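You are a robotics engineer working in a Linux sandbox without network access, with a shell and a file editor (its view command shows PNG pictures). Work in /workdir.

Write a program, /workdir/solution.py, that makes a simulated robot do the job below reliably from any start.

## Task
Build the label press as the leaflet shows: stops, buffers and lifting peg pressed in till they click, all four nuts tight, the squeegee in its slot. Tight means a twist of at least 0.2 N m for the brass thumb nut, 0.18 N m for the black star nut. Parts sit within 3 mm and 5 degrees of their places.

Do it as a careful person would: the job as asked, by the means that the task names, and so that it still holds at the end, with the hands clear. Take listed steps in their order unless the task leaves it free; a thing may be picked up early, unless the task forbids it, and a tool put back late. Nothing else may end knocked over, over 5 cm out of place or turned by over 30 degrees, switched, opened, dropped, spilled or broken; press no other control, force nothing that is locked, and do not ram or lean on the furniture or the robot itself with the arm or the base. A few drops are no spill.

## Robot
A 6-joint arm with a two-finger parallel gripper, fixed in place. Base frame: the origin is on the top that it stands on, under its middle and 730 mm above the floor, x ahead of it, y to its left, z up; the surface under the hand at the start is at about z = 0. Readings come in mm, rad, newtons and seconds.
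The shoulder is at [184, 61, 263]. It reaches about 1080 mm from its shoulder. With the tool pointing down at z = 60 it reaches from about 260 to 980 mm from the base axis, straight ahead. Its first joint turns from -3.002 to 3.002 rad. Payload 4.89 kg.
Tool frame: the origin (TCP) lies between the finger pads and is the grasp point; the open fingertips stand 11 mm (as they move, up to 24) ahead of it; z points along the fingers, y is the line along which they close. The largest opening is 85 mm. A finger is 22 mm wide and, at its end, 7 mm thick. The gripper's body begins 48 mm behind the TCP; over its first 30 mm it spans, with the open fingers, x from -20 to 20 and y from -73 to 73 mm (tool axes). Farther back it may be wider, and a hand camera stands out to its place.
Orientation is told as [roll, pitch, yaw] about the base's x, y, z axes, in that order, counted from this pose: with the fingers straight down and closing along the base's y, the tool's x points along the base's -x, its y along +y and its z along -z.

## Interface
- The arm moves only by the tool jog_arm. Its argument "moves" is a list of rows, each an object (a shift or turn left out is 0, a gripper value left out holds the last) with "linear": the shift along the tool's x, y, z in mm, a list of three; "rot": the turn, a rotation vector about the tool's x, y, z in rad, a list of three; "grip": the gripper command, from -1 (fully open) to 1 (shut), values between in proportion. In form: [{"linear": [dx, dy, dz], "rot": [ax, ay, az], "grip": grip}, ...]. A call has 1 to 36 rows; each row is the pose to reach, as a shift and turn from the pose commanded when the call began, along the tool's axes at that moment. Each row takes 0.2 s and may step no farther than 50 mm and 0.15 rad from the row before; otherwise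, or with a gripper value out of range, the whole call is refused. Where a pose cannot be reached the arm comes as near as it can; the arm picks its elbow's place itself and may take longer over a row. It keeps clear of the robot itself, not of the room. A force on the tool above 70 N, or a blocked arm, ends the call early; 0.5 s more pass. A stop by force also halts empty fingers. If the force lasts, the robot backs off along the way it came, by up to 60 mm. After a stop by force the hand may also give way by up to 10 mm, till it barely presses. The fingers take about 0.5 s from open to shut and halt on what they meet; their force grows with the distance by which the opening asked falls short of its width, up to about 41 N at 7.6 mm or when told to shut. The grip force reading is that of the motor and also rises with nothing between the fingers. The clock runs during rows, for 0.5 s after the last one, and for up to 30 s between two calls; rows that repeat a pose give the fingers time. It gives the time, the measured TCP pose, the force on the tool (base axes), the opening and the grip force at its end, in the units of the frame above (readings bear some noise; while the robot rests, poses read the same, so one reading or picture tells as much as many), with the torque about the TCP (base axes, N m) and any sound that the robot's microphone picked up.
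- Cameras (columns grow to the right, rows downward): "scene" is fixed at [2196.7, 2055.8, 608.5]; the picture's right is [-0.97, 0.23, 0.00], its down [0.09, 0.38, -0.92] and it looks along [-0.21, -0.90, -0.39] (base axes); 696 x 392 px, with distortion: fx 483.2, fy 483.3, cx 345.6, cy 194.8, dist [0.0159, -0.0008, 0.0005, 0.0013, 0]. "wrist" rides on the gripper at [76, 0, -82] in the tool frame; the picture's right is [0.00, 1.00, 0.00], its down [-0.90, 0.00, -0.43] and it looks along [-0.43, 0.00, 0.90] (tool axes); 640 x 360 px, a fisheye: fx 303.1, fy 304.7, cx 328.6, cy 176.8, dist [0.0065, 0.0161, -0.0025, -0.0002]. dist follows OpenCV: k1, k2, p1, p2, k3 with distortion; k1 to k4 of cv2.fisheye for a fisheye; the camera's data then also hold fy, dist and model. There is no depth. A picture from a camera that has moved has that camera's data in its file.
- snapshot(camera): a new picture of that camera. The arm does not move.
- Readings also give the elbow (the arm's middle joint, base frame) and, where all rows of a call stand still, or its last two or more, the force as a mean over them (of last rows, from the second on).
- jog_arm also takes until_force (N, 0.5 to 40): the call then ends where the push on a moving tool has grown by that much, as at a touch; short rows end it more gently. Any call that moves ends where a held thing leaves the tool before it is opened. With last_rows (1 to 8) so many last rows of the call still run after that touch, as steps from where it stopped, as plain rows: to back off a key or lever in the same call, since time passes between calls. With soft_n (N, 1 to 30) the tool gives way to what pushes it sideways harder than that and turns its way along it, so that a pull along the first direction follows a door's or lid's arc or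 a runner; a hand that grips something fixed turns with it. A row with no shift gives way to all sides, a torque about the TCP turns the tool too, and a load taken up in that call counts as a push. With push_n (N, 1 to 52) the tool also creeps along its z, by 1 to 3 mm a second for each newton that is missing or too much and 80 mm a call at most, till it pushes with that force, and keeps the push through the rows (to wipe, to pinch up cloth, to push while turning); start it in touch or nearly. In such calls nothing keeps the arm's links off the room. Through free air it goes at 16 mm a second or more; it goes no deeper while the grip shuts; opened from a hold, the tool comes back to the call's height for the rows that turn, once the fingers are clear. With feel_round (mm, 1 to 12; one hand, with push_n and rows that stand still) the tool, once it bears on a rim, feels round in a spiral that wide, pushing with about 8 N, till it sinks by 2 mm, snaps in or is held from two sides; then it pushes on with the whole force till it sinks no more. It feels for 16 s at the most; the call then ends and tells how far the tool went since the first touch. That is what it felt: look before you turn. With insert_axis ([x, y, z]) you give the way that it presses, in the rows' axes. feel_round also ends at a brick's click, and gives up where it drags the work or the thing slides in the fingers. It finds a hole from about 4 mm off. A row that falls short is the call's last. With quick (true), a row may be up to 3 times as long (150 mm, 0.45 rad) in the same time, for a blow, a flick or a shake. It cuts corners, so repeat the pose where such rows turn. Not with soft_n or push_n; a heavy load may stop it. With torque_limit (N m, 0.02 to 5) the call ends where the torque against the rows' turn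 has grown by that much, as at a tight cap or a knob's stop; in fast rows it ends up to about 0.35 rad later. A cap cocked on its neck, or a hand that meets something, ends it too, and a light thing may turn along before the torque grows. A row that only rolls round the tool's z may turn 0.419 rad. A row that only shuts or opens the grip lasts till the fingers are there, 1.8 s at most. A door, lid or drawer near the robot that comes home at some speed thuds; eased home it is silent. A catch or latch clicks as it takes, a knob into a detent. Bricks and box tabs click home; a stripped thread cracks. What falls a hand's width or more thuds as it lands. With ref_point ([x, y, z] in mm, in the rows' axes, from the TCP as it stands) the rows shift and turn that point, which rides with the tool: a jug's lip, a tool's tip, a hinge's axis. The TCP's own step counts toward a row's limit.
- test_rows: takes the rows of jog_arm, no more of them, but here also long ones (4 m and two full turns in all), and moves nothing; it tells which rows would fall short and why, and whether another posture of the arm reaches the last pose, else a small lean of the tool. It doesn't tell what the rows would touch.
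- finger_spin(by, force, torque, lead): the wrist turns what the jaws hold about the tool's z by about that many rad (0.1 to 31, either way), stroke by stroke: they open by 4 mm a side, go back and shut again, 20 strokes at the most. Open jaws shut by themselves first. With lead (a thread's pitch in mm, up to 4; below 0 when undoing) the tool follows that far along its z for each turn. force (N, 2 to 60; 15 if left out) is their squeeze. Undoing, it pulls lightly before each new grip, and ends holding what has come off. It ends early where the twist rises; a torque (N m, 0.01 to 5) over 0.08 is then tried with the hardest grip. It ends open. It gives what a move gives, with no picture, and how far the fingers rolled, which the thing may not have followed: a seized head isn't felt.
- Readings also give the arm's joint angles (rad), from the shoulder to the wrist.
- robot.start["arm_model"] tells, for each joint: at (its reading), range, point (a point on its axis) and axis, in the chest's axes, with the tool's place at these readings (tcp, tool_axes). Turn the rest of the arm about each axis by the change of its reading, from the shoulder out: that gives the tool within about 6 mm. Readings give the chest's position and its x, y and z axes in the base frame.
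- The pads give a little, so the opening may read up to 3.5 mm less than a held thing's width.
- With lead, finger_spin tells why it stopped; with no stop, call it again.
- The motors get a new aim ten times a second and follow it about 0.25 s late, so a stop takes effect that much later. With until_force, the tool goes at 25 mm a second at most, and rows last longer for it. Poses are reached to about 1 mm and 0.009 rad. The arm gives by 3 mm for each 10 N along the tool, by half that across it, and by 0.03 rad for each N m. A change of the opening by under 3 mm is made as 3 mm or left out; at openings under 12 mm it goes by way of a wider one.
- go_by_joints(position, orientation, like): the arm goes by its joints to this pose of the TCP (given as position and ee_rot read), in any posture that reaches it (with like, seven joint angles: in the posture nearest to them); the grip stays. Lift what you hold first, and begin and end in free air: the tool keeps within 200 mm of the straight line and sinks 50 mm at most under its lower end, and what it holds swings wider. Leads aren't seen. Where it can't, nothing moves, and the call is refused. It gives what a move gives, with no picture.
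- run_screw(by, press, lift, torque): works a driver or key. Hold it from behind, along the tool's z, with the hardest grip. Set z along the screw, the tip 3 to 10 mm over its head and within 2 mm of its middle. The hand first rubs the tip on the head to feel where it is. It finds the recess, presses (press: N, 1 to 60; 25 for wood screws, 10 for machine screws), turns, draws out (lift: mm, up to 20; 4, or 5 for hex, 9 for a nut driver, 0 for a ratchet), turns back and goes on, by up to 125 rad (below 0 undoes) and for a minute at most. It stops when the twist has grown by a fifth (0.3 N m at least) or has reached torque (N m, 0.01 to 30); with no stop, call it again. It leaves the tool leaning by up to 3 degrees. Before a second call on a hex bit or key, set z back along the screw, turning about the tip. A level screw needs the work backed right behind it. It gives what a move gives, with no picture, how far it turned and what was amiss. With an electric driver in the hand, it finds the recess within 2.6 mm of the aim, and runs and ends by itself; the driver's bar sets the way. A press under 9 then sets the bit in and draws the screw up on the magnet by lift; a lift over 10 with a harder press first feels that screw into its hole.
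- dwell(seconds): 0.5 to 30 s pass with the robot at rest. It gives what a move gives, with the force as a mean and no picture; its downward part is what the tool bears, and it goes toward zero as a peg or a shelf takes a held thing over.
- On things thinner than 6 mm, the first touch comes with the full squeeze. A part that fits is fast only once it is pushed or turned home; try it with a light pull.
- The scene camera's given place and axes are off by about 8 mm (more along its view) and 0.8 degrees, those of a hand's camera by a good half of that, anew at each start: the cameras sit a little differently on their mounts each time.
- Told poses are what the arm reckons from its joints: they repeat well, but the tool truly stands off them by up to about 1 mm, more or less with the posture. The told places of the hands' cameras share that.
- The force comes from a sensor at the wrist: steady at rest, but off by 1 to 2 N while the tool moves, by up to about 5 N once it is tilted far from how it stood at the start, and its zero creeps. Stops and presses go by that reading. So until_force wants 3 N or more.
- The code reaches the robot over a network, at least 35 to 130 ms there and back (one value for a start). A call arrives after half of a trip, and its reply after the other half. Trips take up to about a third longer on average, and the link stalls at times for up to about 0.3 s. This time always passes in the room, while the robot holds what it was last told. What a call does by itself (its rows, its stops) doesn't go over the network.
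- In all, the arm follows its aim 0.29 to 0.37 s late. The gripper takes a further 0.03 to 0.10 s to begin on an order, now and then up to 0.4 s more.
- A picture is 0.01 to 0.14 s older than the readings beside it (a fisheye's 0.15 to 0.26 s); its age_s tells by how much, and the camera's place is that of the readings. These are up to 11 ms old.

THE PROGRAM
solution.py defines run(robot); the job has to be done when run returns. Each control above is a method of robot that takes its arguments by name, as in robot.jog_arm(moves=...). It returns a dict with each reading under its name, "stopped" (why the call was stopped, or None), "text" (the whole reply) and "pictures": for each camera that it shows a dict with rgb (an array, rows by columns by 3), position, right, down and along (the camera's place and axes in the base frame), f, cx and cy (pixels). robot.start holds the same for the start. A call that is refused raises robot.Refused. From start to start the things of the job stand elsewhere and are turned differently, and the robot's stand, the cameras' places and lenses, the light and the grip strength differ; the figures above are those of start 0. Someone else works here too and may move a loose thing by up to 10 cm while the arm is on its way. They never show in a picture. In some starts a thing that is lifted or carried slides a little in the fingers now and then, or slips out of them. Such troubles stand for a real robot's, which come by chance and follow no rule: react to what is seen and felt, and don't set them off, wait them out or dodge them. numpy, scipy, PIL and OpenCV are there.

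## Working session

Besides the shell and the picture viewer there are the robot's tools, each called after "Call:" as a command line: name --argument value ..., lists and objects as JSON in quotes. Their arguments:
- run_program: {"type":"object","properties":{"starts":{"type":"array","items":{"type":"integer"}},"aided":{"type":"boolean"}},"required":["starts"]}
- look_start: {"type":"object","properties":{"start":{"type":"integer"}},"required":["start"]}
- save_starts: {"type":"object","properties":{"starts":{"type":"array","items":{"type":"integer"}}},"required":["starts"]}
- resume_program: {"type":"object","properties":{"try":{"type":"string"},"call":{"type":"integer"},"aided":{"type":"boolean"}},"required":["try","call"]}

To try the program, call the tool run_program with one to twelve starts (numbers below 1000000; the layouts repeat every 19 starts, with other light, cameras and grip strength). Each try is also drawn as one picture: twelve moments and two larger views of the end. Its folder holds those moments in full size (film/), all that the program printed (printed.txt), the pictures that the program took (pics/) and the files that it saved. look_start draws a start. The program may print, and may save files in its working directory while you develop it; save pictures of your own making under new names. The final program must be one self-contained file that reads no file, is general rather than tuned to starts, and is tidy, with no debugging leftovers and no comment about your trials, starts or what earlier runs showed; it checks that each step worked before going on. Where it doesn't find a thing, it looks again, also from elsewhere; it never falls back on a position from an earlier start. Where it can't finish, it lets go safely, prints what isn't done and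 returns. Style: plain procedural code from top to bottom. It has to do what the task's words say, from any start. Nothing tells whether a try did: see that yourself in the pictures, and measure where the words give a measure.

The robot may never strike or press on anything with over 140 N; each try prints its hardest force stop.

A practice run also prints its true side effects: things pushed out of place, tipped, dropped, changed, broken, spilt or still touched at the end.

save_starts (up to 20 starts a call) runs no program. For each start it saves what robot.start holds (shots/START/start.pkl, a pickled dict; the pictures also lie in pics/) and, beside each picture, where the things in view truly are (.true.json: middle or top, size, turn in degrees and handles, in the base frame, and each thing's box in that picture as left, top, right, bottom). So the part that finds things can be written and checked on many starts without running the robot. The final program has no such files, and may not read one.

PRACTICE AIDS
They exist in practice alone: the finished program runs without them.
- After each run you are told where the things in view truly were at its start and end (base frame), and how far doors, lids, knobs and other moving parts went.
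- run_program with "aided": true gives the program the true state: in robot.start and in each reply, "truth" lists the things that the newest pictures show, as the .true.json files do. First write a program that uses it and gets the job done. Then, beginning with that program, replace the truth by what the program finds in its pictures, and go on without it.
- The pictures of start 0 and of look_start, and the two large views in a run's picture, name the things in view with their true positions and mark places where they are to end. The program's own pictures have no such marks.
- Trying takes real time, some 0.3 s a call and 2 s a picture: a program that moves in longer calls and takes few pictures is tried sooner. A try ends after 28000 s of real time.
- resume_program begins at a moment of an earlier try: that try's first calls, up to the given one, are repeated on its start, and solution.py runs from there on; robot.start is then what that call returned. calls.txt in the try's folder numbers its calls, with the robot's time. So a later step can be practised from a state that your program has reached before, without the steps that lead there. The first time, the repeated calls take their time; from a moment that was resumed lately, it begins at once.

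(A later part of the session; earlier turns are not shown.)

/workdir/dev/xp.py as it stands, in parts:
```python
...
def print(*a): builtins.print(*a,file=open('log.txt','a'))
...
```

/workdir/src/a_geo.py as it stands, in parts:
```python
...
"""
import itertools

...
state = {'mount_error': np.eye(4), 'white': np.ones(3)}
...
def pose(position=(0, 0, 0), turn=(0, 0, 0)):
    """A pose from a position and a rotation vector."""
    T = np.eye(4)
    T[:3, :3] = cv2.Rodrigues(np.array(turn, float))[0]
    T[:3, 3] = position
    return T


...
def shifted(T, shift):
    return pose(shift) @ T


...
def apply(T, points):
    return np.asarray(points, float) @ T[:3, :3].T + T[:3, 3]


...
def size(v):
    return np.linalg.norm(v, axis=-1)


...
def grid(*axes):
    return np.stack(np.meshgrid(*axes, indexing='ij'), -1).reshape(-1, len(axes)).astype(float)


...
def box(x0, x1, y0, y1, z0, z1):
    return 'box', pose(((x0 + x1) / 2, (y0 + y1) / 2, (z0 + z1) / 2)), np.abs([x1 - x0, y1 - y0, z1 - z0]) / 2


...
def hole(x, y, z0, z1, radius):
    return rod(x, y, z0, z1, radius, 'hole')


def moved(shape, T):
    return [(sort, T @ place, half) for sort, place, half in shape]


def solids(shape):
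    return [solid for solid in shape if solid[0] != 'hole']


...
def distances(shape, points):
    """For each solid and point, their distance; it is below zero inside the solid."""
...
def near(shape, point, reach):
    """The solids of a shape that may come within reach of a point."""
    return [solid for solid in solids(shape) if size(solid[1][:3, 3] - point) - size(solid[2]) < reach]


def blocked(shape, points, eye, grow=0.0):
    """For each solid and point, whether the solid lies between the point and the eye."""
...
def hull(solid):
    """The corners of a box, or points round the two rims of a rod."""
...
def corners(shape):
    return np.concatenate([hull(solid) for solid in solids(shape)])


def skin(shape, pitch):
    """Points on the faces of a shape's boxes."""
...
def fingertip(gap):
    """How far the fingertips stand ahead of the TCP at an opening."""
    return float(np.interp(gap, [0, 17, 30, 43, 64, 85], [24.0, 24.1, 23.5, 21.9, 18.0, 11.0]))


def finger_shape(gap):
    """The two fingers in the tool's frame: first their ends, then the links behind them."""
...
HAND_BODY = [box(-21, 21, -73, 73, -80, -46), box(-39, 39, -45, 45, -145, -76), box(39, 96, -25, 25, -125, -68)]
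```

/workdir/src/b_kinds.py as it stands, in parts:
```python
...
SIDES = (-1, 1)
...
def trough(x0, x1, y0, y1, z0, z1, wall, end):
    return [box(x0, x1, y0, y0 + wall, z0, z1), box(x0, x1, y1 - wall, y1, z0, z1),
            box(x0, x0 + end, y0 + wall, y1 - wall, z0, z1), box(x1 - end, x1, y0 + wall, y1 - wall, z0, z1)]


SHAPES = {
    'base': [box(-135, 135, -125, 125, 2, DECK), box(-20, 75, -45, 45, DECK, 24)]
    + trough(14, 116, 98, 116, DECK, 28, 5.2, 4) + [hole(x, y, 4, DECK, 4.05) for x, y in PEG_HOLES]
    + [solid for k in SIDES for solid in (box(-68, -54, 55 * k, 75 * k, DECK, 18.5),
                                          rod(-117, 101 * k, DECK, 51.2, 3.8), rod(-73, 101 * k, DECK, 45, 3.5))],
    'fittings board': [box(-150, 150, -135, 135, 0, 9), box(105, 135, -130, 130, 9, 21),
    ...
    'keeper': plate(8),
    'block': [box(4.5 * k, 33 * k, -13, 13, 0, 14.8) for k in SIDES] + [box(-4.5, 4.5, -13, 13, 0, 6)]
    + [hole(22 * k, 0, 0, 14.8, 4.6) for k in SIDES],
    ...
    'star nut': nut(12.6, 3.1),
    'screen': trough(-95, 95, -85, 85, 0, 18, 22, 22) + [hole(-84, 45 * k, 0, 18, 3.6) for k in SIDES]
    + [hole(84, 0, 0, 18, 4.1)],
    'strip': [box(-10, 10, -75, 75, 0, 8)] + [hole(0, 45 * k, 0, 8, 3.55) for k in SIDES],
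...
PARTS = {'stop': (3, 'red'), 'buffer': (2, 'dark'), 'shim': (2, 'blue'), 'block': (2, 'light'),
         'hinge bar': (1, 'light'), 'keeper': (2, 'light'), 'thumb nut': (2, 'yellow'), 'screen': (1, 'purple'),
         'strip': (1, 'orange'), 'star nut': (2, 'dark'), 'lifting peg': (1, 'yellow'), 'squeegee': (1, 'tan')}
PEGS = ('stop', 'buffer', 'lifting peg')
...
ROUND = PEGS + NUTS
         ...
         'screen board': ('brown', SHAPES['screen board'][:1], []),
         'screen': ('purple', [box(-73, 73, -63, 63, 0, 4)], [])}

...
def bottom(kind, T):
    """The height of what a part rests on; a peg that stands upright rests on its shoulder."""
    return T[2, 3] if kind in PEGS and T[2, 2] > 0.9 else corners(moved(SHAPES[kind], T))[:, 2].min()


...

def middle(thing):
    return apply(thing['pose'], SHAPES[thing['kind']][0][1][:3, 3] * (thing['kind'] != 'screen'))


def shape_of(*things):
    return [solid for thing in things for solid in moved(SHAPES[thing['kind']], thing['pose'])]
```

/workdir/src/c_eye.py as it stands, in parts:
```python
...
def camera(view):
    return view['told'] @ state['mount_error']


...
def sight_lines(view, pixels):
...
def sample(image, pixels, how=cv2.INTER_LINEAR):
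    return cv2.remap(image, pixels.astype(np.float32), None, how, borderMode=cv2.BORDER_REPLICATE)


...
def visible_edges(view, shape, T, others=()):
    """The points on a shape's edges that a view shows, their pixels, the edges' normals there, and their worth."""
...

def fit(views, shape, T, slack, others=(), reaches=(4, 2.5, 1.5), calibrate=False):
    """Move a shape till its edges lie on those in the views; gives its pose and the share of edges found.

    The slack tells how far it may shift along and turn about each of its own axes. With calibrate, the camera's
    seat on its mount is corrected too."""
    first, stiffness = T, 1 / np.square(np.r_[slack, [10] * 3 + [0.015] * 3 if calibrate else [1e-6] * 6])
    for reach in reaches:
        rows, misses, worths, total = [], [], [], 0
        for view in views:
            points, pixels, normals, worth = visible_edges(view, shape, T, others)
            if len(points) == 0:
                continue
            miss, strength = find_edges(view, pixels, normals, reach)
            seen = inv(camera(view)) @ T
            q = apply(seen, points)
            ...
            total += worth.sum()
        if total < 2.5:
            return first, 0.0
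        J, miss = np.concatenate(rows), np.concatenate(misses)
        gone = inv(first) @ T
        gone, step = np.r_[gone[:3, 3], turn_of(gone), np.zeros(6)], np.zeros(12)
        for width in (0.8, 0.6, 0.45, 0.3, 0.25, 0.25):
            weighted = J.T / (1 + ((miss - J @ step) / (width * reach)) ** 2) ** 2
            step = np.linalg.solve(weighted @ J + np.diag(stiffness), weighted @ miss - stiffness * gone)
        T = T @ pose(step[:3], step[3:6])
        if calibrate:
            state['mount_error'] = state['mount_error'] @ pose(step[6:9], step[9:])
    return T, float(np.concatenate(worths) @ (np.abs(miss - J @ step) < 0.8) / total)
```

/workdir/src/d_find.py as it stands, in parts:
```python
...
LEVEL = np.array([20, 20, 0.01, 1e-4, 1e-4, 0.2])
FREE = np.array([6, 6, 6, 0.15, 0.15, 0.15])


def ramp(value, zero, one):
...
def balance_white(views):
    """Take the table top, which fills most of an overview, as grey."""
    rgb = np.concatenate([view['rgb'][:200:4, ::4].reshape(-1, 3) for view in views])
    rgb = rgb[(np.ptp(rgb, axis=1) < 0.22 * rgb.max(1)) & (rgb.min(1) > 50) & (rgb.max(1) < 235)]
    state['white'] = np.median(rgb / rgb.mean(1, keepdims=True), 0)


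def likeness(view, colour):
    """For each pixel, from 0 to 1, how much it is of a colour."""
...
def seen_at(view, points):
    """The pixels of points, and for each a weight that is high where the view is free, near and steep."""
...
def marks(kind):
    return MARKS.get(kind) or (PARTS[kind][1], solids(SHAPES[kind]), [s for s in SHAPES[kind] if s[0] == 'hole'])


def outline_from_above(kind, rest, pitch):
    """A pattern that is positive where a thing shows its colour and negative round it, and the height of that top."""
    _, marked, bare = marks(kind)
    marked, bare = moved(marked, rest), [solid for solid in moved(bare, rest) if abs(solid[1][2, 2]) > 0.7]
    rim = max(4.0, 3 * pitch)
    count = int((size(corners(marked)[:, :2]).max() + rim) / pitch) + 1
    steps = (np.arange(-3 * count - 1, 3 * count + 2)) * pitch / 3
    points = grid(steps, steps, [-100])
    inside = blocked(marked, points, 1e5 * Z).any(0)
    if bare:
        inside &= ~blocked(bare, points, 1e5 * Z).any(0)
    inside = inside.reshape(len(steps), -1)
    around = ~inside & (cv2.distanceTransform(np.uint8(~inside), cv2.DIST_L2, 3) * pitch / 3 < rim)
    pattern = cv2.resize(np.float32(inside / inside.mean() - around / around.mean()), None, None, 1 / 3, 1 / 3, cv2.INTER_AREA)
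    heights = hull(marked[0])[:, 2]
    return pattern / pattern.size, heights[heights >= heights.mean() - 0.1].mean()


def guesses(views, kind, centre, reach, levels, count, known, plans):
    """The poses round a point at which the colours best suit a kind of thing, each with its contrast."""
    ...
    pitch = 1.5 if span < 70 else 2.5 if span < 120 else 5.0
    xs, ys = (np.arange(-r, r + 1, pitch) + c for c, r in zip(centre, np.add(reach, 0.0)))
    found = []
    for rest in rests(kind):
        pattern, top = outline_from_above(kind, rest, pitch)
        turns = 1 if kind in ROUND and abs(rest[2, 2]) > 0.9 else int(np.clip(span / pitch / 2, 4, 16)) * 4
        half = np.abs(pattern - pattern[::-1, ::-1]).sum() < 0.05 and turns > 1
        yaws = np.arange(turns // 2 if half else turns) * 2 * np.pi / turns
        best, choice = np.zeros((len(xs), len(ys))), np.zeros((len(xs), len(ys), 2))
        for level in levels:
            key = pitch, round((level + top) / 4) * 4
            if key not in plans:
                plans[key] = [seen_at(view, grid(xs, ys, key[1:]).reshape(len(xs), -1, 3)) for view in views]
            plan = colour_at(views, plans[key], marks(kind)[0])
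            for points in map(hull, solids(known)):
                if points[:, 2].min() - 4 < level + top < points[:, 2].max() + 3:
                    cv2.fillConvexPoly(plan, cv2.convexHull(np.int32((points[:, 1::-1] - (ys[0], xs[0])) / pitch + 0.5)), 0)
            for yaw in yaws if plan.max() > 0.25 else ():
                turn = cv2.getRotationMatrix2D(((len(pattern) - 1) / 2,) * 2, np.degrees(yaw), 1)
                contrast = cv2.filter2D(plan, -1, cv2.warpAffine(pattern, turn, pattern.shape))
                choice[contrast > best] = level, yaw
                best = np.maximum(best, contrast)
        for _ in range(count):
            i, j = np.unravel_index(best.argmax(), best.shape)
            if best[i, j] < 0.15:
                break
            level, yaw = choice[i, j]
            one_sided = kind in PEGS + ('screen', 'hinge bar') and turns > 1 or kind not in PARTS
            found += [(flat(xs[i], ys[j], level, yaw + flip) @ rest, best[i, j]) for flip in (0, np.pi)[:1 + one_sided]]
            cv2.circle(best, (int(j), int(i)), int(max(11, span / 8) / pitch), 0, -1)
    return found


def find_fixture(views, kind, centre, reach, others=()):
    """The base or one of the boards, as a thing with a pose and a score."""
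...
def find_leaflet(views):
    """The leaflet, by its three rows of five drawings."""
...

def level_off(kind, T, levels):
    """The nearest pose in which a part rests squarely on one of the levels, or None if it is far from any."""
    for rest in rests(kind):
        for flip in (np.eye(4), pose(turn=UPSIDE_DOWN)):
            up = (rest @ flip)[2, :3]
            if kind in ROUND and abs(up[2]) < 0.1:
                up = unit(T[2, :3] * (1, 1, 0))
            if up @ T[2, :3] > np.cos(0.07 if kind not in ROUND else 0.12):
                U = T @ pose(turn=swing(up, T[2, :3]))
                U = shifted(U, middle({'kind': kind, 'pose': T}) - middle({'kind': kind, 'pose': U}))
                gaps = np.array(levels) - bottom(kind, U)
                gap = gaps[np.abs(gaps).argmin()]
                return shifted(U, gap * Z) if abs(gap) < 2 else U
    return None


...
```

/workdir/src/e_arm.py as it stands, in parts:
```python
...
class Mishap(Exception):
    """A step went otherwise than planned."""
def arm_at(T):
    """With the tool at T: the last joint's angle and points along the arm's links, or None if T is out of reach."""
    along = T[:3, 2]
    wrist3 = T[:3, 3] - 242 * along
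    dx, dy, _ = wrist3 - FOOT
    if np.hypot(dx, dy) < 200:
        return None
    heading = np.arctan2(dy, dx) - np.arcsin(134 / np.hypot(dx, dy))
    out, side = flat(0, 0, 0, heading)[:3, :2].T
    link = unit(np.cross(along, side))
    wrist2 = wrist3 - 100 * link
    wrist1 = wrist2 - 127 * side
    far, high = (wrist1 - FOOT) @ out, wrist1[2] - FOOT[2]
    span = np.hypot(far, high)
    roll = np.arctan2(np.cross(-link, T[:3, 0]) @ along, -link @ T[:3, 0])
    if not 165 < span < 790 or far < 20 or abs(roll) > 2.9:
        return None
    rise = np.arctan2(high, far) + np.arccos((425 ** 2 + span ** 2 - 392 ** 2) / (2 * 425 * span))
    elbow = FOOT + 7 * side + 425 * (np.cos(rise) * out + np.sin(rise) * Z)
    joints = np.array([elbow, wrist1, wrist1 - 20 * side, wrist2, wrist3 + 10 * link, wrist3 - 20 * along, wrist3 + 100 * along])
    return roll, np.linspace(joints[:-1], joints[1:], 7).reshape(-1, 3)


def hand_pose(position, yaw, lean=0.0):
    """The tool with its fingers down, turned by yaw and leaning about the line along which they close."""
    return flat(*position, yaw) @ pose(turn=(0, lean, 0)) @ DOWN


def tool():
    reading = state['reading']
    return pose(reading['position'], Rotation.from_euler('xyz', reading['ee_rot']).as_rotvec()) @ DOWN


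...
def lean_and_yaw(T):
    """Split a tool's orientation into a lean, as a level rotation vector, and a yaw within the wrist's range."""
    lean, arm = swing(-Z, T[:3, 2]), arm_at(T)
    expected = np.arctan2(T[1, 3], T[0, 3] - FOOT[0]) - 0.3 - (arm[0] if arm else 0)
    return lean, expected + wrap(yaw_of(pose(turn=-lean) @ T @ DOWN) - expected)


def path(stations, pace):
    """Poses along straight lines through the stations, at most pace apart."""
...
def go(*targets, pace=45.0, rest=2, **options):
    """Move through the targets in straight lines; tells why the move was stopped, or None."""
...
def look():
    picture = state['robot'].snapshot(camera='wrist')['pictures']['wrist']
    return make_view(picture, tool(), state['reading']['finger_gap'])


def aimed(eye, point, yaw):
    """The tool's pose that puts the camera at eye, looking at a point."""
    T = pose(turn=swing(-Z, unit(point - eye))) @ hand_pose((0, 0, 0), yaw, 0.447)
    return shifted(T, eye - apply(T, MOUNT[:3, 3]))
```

```bash
cd /workdir; python3 - <<'E'
p='src/e_arm.py'; s=open(p).read()
s=s.replace("""    if not 165 < span < 790 or far < 20 or abs(roll) > 2.9:
        return None
""","""    if not 165 < span < 790 or far < (290 if high < -35 else 20) or abs(roll) > 2.85 or along @ side < -0.73:
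        return None
""")
s=s.replace("""    return roll, np.linspace(joints[:-1], joints[1:], 7).reshape(-1, 3)
""","""    links = np.linspace(joints[:-1], joints[1:], 9)
    return (roll, links.reshape(-1, 3)) if size(links[:, 0] - apply(T, (96, 0, -110))).min() > 72 else None
""")
open(p,'w').write(s)

p='src/c_eye.py'; s=open(p).read()
s=s.replace("def fit(views, shape, T, slack, others=(), reaches=(4, 2.5, 1.5), calibrate=False):","def fit(views, shape, T, slack, others=(), reaches=(4, 2.5, 1.5), axes=np.eye(3), calibrate=False):")
s=s.replace('''    The slack tells how far it may shift along and turn about each of its own axes. With calibrate, the camera's
    seat on its mount is corrected too."""
    first, stiffness = T, 1 / np.square(np.r_[slack, [10] * 3 + [0.015] * 3 if calibrate else [1e-6] * 6])
''','''    The slack tells how far it may shift along and turn about each of the axes. With calibrate, the camera's seat
    on its mount is corrected too."""
    first, to_axes = T, np.eye(12)
    to_axes[:3, :3] = to_axes[3:6, 3:6] = axes.T @ T[:3, :3]
    stiffness = to_axes.T / np.square(np.r_[slack, [10] * 3 + [0.015] * 3 if calibrate else [1e-6] * 6]) @ to_axes
''')
s=s.replace("np.linalg.solve(weighted @ J + np.diag(stiffness), weighted @ miss - stiffness * gone)","np.linalg.solve(weighted @ J + stiffness, weighted @ miss - stiffness @ gone)")
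open(p,'w').write(s)

p='src/b_kinds.py'; s=open(p).read()
s=s.replace("""    'screen': trough(-95, 95, -85, 85, 0, 18, 22, 22) + [hole(-84, 45 * k, 0, 18, 3.6) for k in SIDES]
    + [hole(84, 0, 0, 18, 4.1)],""","""    'screen': [box(-73, 73, -63, 63, 0, 1)] + trough(-95, 95, -85, 85, 0, 18, 22, 22)
    + [hole(-84, 45 * k, 0, 18, 3.6) for k in SIDES] + [hole(84, 0, 0, 18, 4.1)],""")
s=s.replace("('purple', [box(-73, 73, -63, 63, 0, 4)], [])","('purple', SHAPES['screen'][:1], [])")
s=s.replace("""'block': [box(4.5 * k, 33 * k, -13, 13, 0, 14.8) for k in SIDES] + [box(-4.5, 4.5, -13, 13, 0, 6)]""","""'block': [box(4.5 * k, 33 * k, -13, 13, 0, 14.8) for k in SIDES] + [box(-4.5, 4.5, -13, 13, 0, 6)]""")
s=s.replace("""def middle(thing):
    return apply(thing['pose'], SHAPES[thing['kind']][0][1][:3, 3] * (thing['kind'] != 'screen'))
""","""def middle(thing):
    return apply(thing['pose'], SHAPES[thing['kind']][0][1][:3, 3] * Z)
""")
open(p,'w').write(s)

p='src/d_find.py'; s=open(p).read()
i=s.index("def level_off"); s=s[:i]+'''def heights(shape, points):
    """The height of the highest surface of a shape, or of the table, over each point."""
    shape = solids(shape)
    if not shape:
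        return np.zeros(len(points))
    tops = np.array([hull(solid)[:, 2].max() for solid in shape])
    return (blocked(shape, points * (1, 1, 0), points.mean(0) + 1e5 * Z) * tops[:, None]).max(0)


def judge(views, kind, T, slack, others, reaches=(4, 2.5, 1.5), axes=np.eye(3)):
    """Fit a part to the views, and score it by its edges and by the step in colour across its outline."""
    T, share = fit(views, SHAPES[kind], T, slack, others, reaches, axes)
    colour, marked, _ = marks(kind)
    values, inside = [np.zeros(2)], [np.array([True, False])]
    for view in views:
        _, pixels, normals, _ = visible_edges(view, marked, T, others)
        if len(pixels):
            probes, eye = np.r_[pixels + 2.5 * normals, pixels - 2.5 * normals], camera(view)[:3, 3]
            values.append(sample(likeness(view, colour), probes[None])[0])
            inside.append(blocked(moved(marked, T), eye + 2000 * sight_lines(view, probes), eye).any(0))
    values, inside = np.concatenate(values), np.concatenate(inside)
    contrast = max(values[inside].mean() - values[~inside].mean(), 0)
    return {'kind': kind, 'pose': T, 'score': share * np.sqrt(contrast), 'share': share, 'contrast': contrast}


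def best(things):
    return max(things, key=lambda thing: thing['score'])


def nearest_views(views, point, count=4):
    weights = [seen_at(view, point[None, None])[1].item() for view in views]
    return [views[i] for i in np.argsort(weights)[::-1][:count] if weights[i] > 0]


def weigh_up(views, kind, T, known):
    """Fit a part as resting squarely on each surface under it, and then as propped up at a slant."""
    centre = middle({'kind': kind, 'pose': T})
    views, others = nearest_views(views, centre), near(known, centre, 160)
    under = heights(others, np.linspace(centre, corners(moved(SHAPES[kind], T)), 9)[:-1].reshape(-1, 3)).round()
    found = best(judge(views, kind, shifted(T, (level - bottom(kind, T)) * Z), LEVEL, others, (5, 3, 2, 1.5))
                 for level in np.unique(under[under >= under[0]])[:3])
    if kind not in ROUND or abs(T[2, 2]) < 0.9:
        slanted = judge(views, kind, found['pose'], FREE, others, (7, 5, 4, 3, 2, 1.5) if kind == 'strip' else (3, 2, 1.5))
        if slanted['score'] > found['score'] + 0.06:
            found = dict(slanted, score=slanted['score'] - 0.06)
    is_usual = T[2, 2] > 0.9 or kind in PEGS and T[2, 2] > -0.9
    return dict(found, score=found['score'] * (1 if is_usual else 0.85))


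def find_parts(views, wanted, centre, reach, known):
    """The loose parts round a point; wanted tells how many of each kind are sought."""
    tops = heights(known, grid(*(np.arange(c - r, c + r, 12) for c, r in zip(centre, reach)), [0]))
    levels, taken, plans = np.unique(np.round(tops[tops < 50] / 9)) * 9, [], {}
    state['all'] = []
    for colour in ('purple', 'orange', 'blue', 'red', 'yellow', 'dark', 'light', 'tan'):
        shape = known + shape_of(*taken)
        found = [weigh_up(views, kind, T, shape) for kind, count in wanted.items() if count and PARTS[kind][1] == colour
                 for T, _ in guesses(views, kind, centre, reach, levels, count + 1, shape, plans)]
        state['all'] += found
        for thing in sorted(found, key=lambda thing: -thing['score']):
            clashes = distances(known + shape_of(*taken), middle(thing)[None]).min() < 0 or any(
                distances(shape_of(thing), middle(other)[None]).min() < 2 for other in taken)
            left = wanted[thing['kind']] - sum(other['kind'] == thing['kind'] for other in taken)
            if thing['score'] > SURE and left and not clashes:
                taken.append(thing)
    return taken
'''
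s=s.replace("FREE = np.array([6, 6, 6, 0.15, 0.15, 0.15])\n","FREE = np.array([6, 6, 6, 0.15, 0.15, 0.15])\nSURE = 0.25\n")
s=s.replace("best, choice = np.zeros","peak, choice = np.zeros").replace("choice[contrast > best]","choice[contrast > peak]").replace("best = np.maximum(best, contrast)","peak = np.maximum(peak, contrast)").replace("np.unravel_index(best.argmax(), best.shape)","np.unravel_index(peak.argmax(), peak.shape)").replace("best[i, j]","peak[i, j]").replace("cv2.circle(best,","cv2.circle(peak,")
s=s.replace("    heights = hull(marked[0])[:, 2]\n    return pattern / pattern.size, heights[heights >= heights.mean() - 0.1].mean()","    z = hull(marked[0])[:, 2]\n    return pattern / pattern.size, z[z >= z.mean() - 0.1].mean()")
open(p,'w').write(s)
E
cat > src/f_move.py <<'E'
from e_arm import *
# ---------------------------------------------------------------- moving clear of things

TABLE = [box(-200, 660, -1500, 600, -100, 0)]
CRUISE = 78.0


def things(*kinds):
    return [thing for thing in state['things'] if thing['kind'] in kinds]


def scenery(*but):
    """The shapes of all that is known on the table, but for some things."""
    return shape_of(*(thing for thing in state['things'] if not any(thing is other for other in but)))


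@functools.lru_cache(None)
def hand_points(gap, opened=0):
    """Points on the hand, as it opens from a gap, and the room that each of them is to keep."""
    fingers = moved(finger_shape(gap + opened), pose((0, 0, fingertip(gap) - fingertip(gap + opened))))
    parts = skin(fingers[:2], 3.8), skin(fingers[2:], 10), skin(HAND_BODY, 17)
    return np.concatenate(parts), np.repeat([0.0, 2.0, 4.0], [len(part) for part in parts])


def room_by_leaflet(points, margins):
    wedge = SHAPES['leaflet'] + [box(-260, -136, -210, 210, 0, 270)]
    return min(((distances(moved(wedge, leaflet['pose']), points) - margins).min() for leaflet in things('leaflet')), default=1e3)


def is_free(T, load=()):
    """Whether the arm reaches T with the hand, what it carries and its own links well clear of the leaflet."""
    arm = arm_at(T)
    if arm is None:
        return False
    points = apply(T, np.r_[skin(HAND_BODY + finger_shape(85)[:2], 40), np.reshape(load, (-1, 3))])
    return room_by_leaflet(points, 0) > 12 and room_by_leaflet(arm[1], 42) > 8 and arm[1][:, 2].min() > CRUISE + 42


def raised(T, load=(), height=CRUISE):
    """The pose straight above T at which the hand and its load clear a height."""
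    points = apply(T, np.r_[corners(HAND_BODY + finger_shape(0) + finger_shape(85)), np.reshape(load, (-1, 3))])
    return shifted(T, max(height - points[:, 2].min(), 0) * Z)


def route(start, target, load=()):
    """The stations of a way up from start, across, and down to the target, or None."""
    for height in CRUISE + np.array([0, 25, 55, 100, 160, 230]):
        first, last = raised(start, load, height), raised(target, load, height)
        yaw = (lean_and_yaw(first)[1] + lean_and_yaw(last)[1]) / 2
        outside = raised(hand_pose((530, (first[1, 3] + last[1, 3]) / 2, 0), yaw), load, height)
        for stations in ([first, last], [first, outside, last]):
            way = [raised(T, load, height) for T in path(stations, 40)]
            if all(is_free(T, load) for T in way[1:]):
                return way + [target]
    return None


def travel(target, load=()):
    stations = route(tool(), target, load)
    if stations is None:
        raise Mishap('there is no free way')
    if size(tool()[:3, 3] - stations[0][:3, 3]) > 3 and go(stations[0], pace=20, rest=0):
        raise Mishap('the hand was stopped as it rose')
    last_leg = size(target[:3, 3] - stations[-2][:3, 3]) > 3
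    if go(*stations[1:-1], rest=0 if last_leg else 2) or last_leg and go(target, pace=15):
        raise Mishap('the hand was stopped on its way')
    if size(tool()[:3, 3] - target[:3, 3]) > 5:
        raise Mishap('the arm fell short')


def look_from(eye, point, yaw=None, load=()):
    """A view of a point from eye, or from higher up if that is not free; the hand turns as little as it can."""
    eye, point = np.array(eye, float), np.array(point, float)
    yaw = lean_and_yaw(tool())[1] if yaw is None else yaw
    for rise in (0, 50, 110, 180):
        for turn in sorted(np.arange(-6, 6) * np.pi / 6, key=abs):
            T = aimed(eye + rise * Z, point, yaw + turn)
            if is_free(T, load) and raised(T, load)[2, 3] == T[2, 3] and route(tool(), T, load):
                travel(T, load)
                return look()
    raise Mishap('no place to look from')
E
sed -i 's/^import itertools/import functools/' src/a_geo.py
cat > solution.py <<'E'
import sys; sys.path.insert(0,'/workdir/src')
from f_move import *
import pickle,time
def run(robot):
    state.update(robot=robot, reading=robot.start, things=[]); V=[]
    T=tool(); go(shifted(T,(390-T[2,3])*Z),rest=0); t0=time.time()
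    for y in (-750,-420,-90): go(aimed(np.array([430.,y,480]),np.array([430.,y,0]),0)); V.append(look())
    go(aimed(np.array([480.,-420,480]),np.array([230.,-420,60]),0)); V.append(look())
    balance_white(V)
    base=find_fixture(V,'base',(430,-400),(330,600)); state['things']+=[base,find_leaflet(V)]
    c=base['pose'][:3,3]
    for yaw,dx,dy,h in [(0,0,0,260),(0,90,0,270),(-1.6,0,-90,260),(-1.6,0,70,280),(-3,-50,0,300),(-3,90,0,260),(1.2,0,60,280)]:
        V.append(look_from(c+(dx,dy,h),c,yaw))
    base['pose'],q=fit(V[4:],SHAPES['base'],base['pose'],LEVEL,reaches=(14,10,7,5,3,2,1.5),calibrate=True)
    state['things'][1]=find_leaflet(V[:4])
    fb=find_fixture(V[:4],'fittings board',(430,-400),(330,600),scenery()); state['things'].append(fb)
    sb=find_fixture(V[:4],'screen board',(430,-400),(330,600),scenery())
    for b,r,h in ((fb,85,250),(sb,110,330)):
        c=b['pose'][:3,3]
        for d in ((1,-1),(1,1),(-1,1),(-1,-1)): 
            e=c+np.r_[np.array(d)*r,h]; V.append(look_from(e,c+np.r_[np.array(d)*r*.6,0],0))
    for v in V:
        for k in list(v):
            if k not in('rgb','told','tool','fingers','lens'): del v[k]
        v['rgb']=v['rgb'].astype(np.uint8)
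    pickle.dump((V,state['mount_error'],state['things'],sb),open('survey.pkl','wb')); print(round(q,2),round(time.time()-t0))
E
cd dev; rm fx_*.pkl; python3 t2.py "[0,5]"
```

```text
0 fit 0.56 99 99 | scr 0.33 1 0 | lifting peg c0.84 s0.79 d3.3 a20 | block c0.57 s0.60 d90.3 a90 | MISS star nut | next buffer 0.15 | squeegee c0.49 s0.59 d287.4 a88 | MISS hinge bar | next squeegee 0.31 8.6 20.8
5 fit 0.49 99 99 | scr 0.26 16 0 | lifting peg c0.92 s0.76 d99.0 a99 | star nut c0.94 s0.88 d72.2 a0 | MISS keeper | next buffer 0.10 | strip c0.95 s0.95 d1.3 a11 | squeegee c0.30 s0.60 d244.3 a89 | MISS hinge bar | next strip 0.48 7.7 19.2
```

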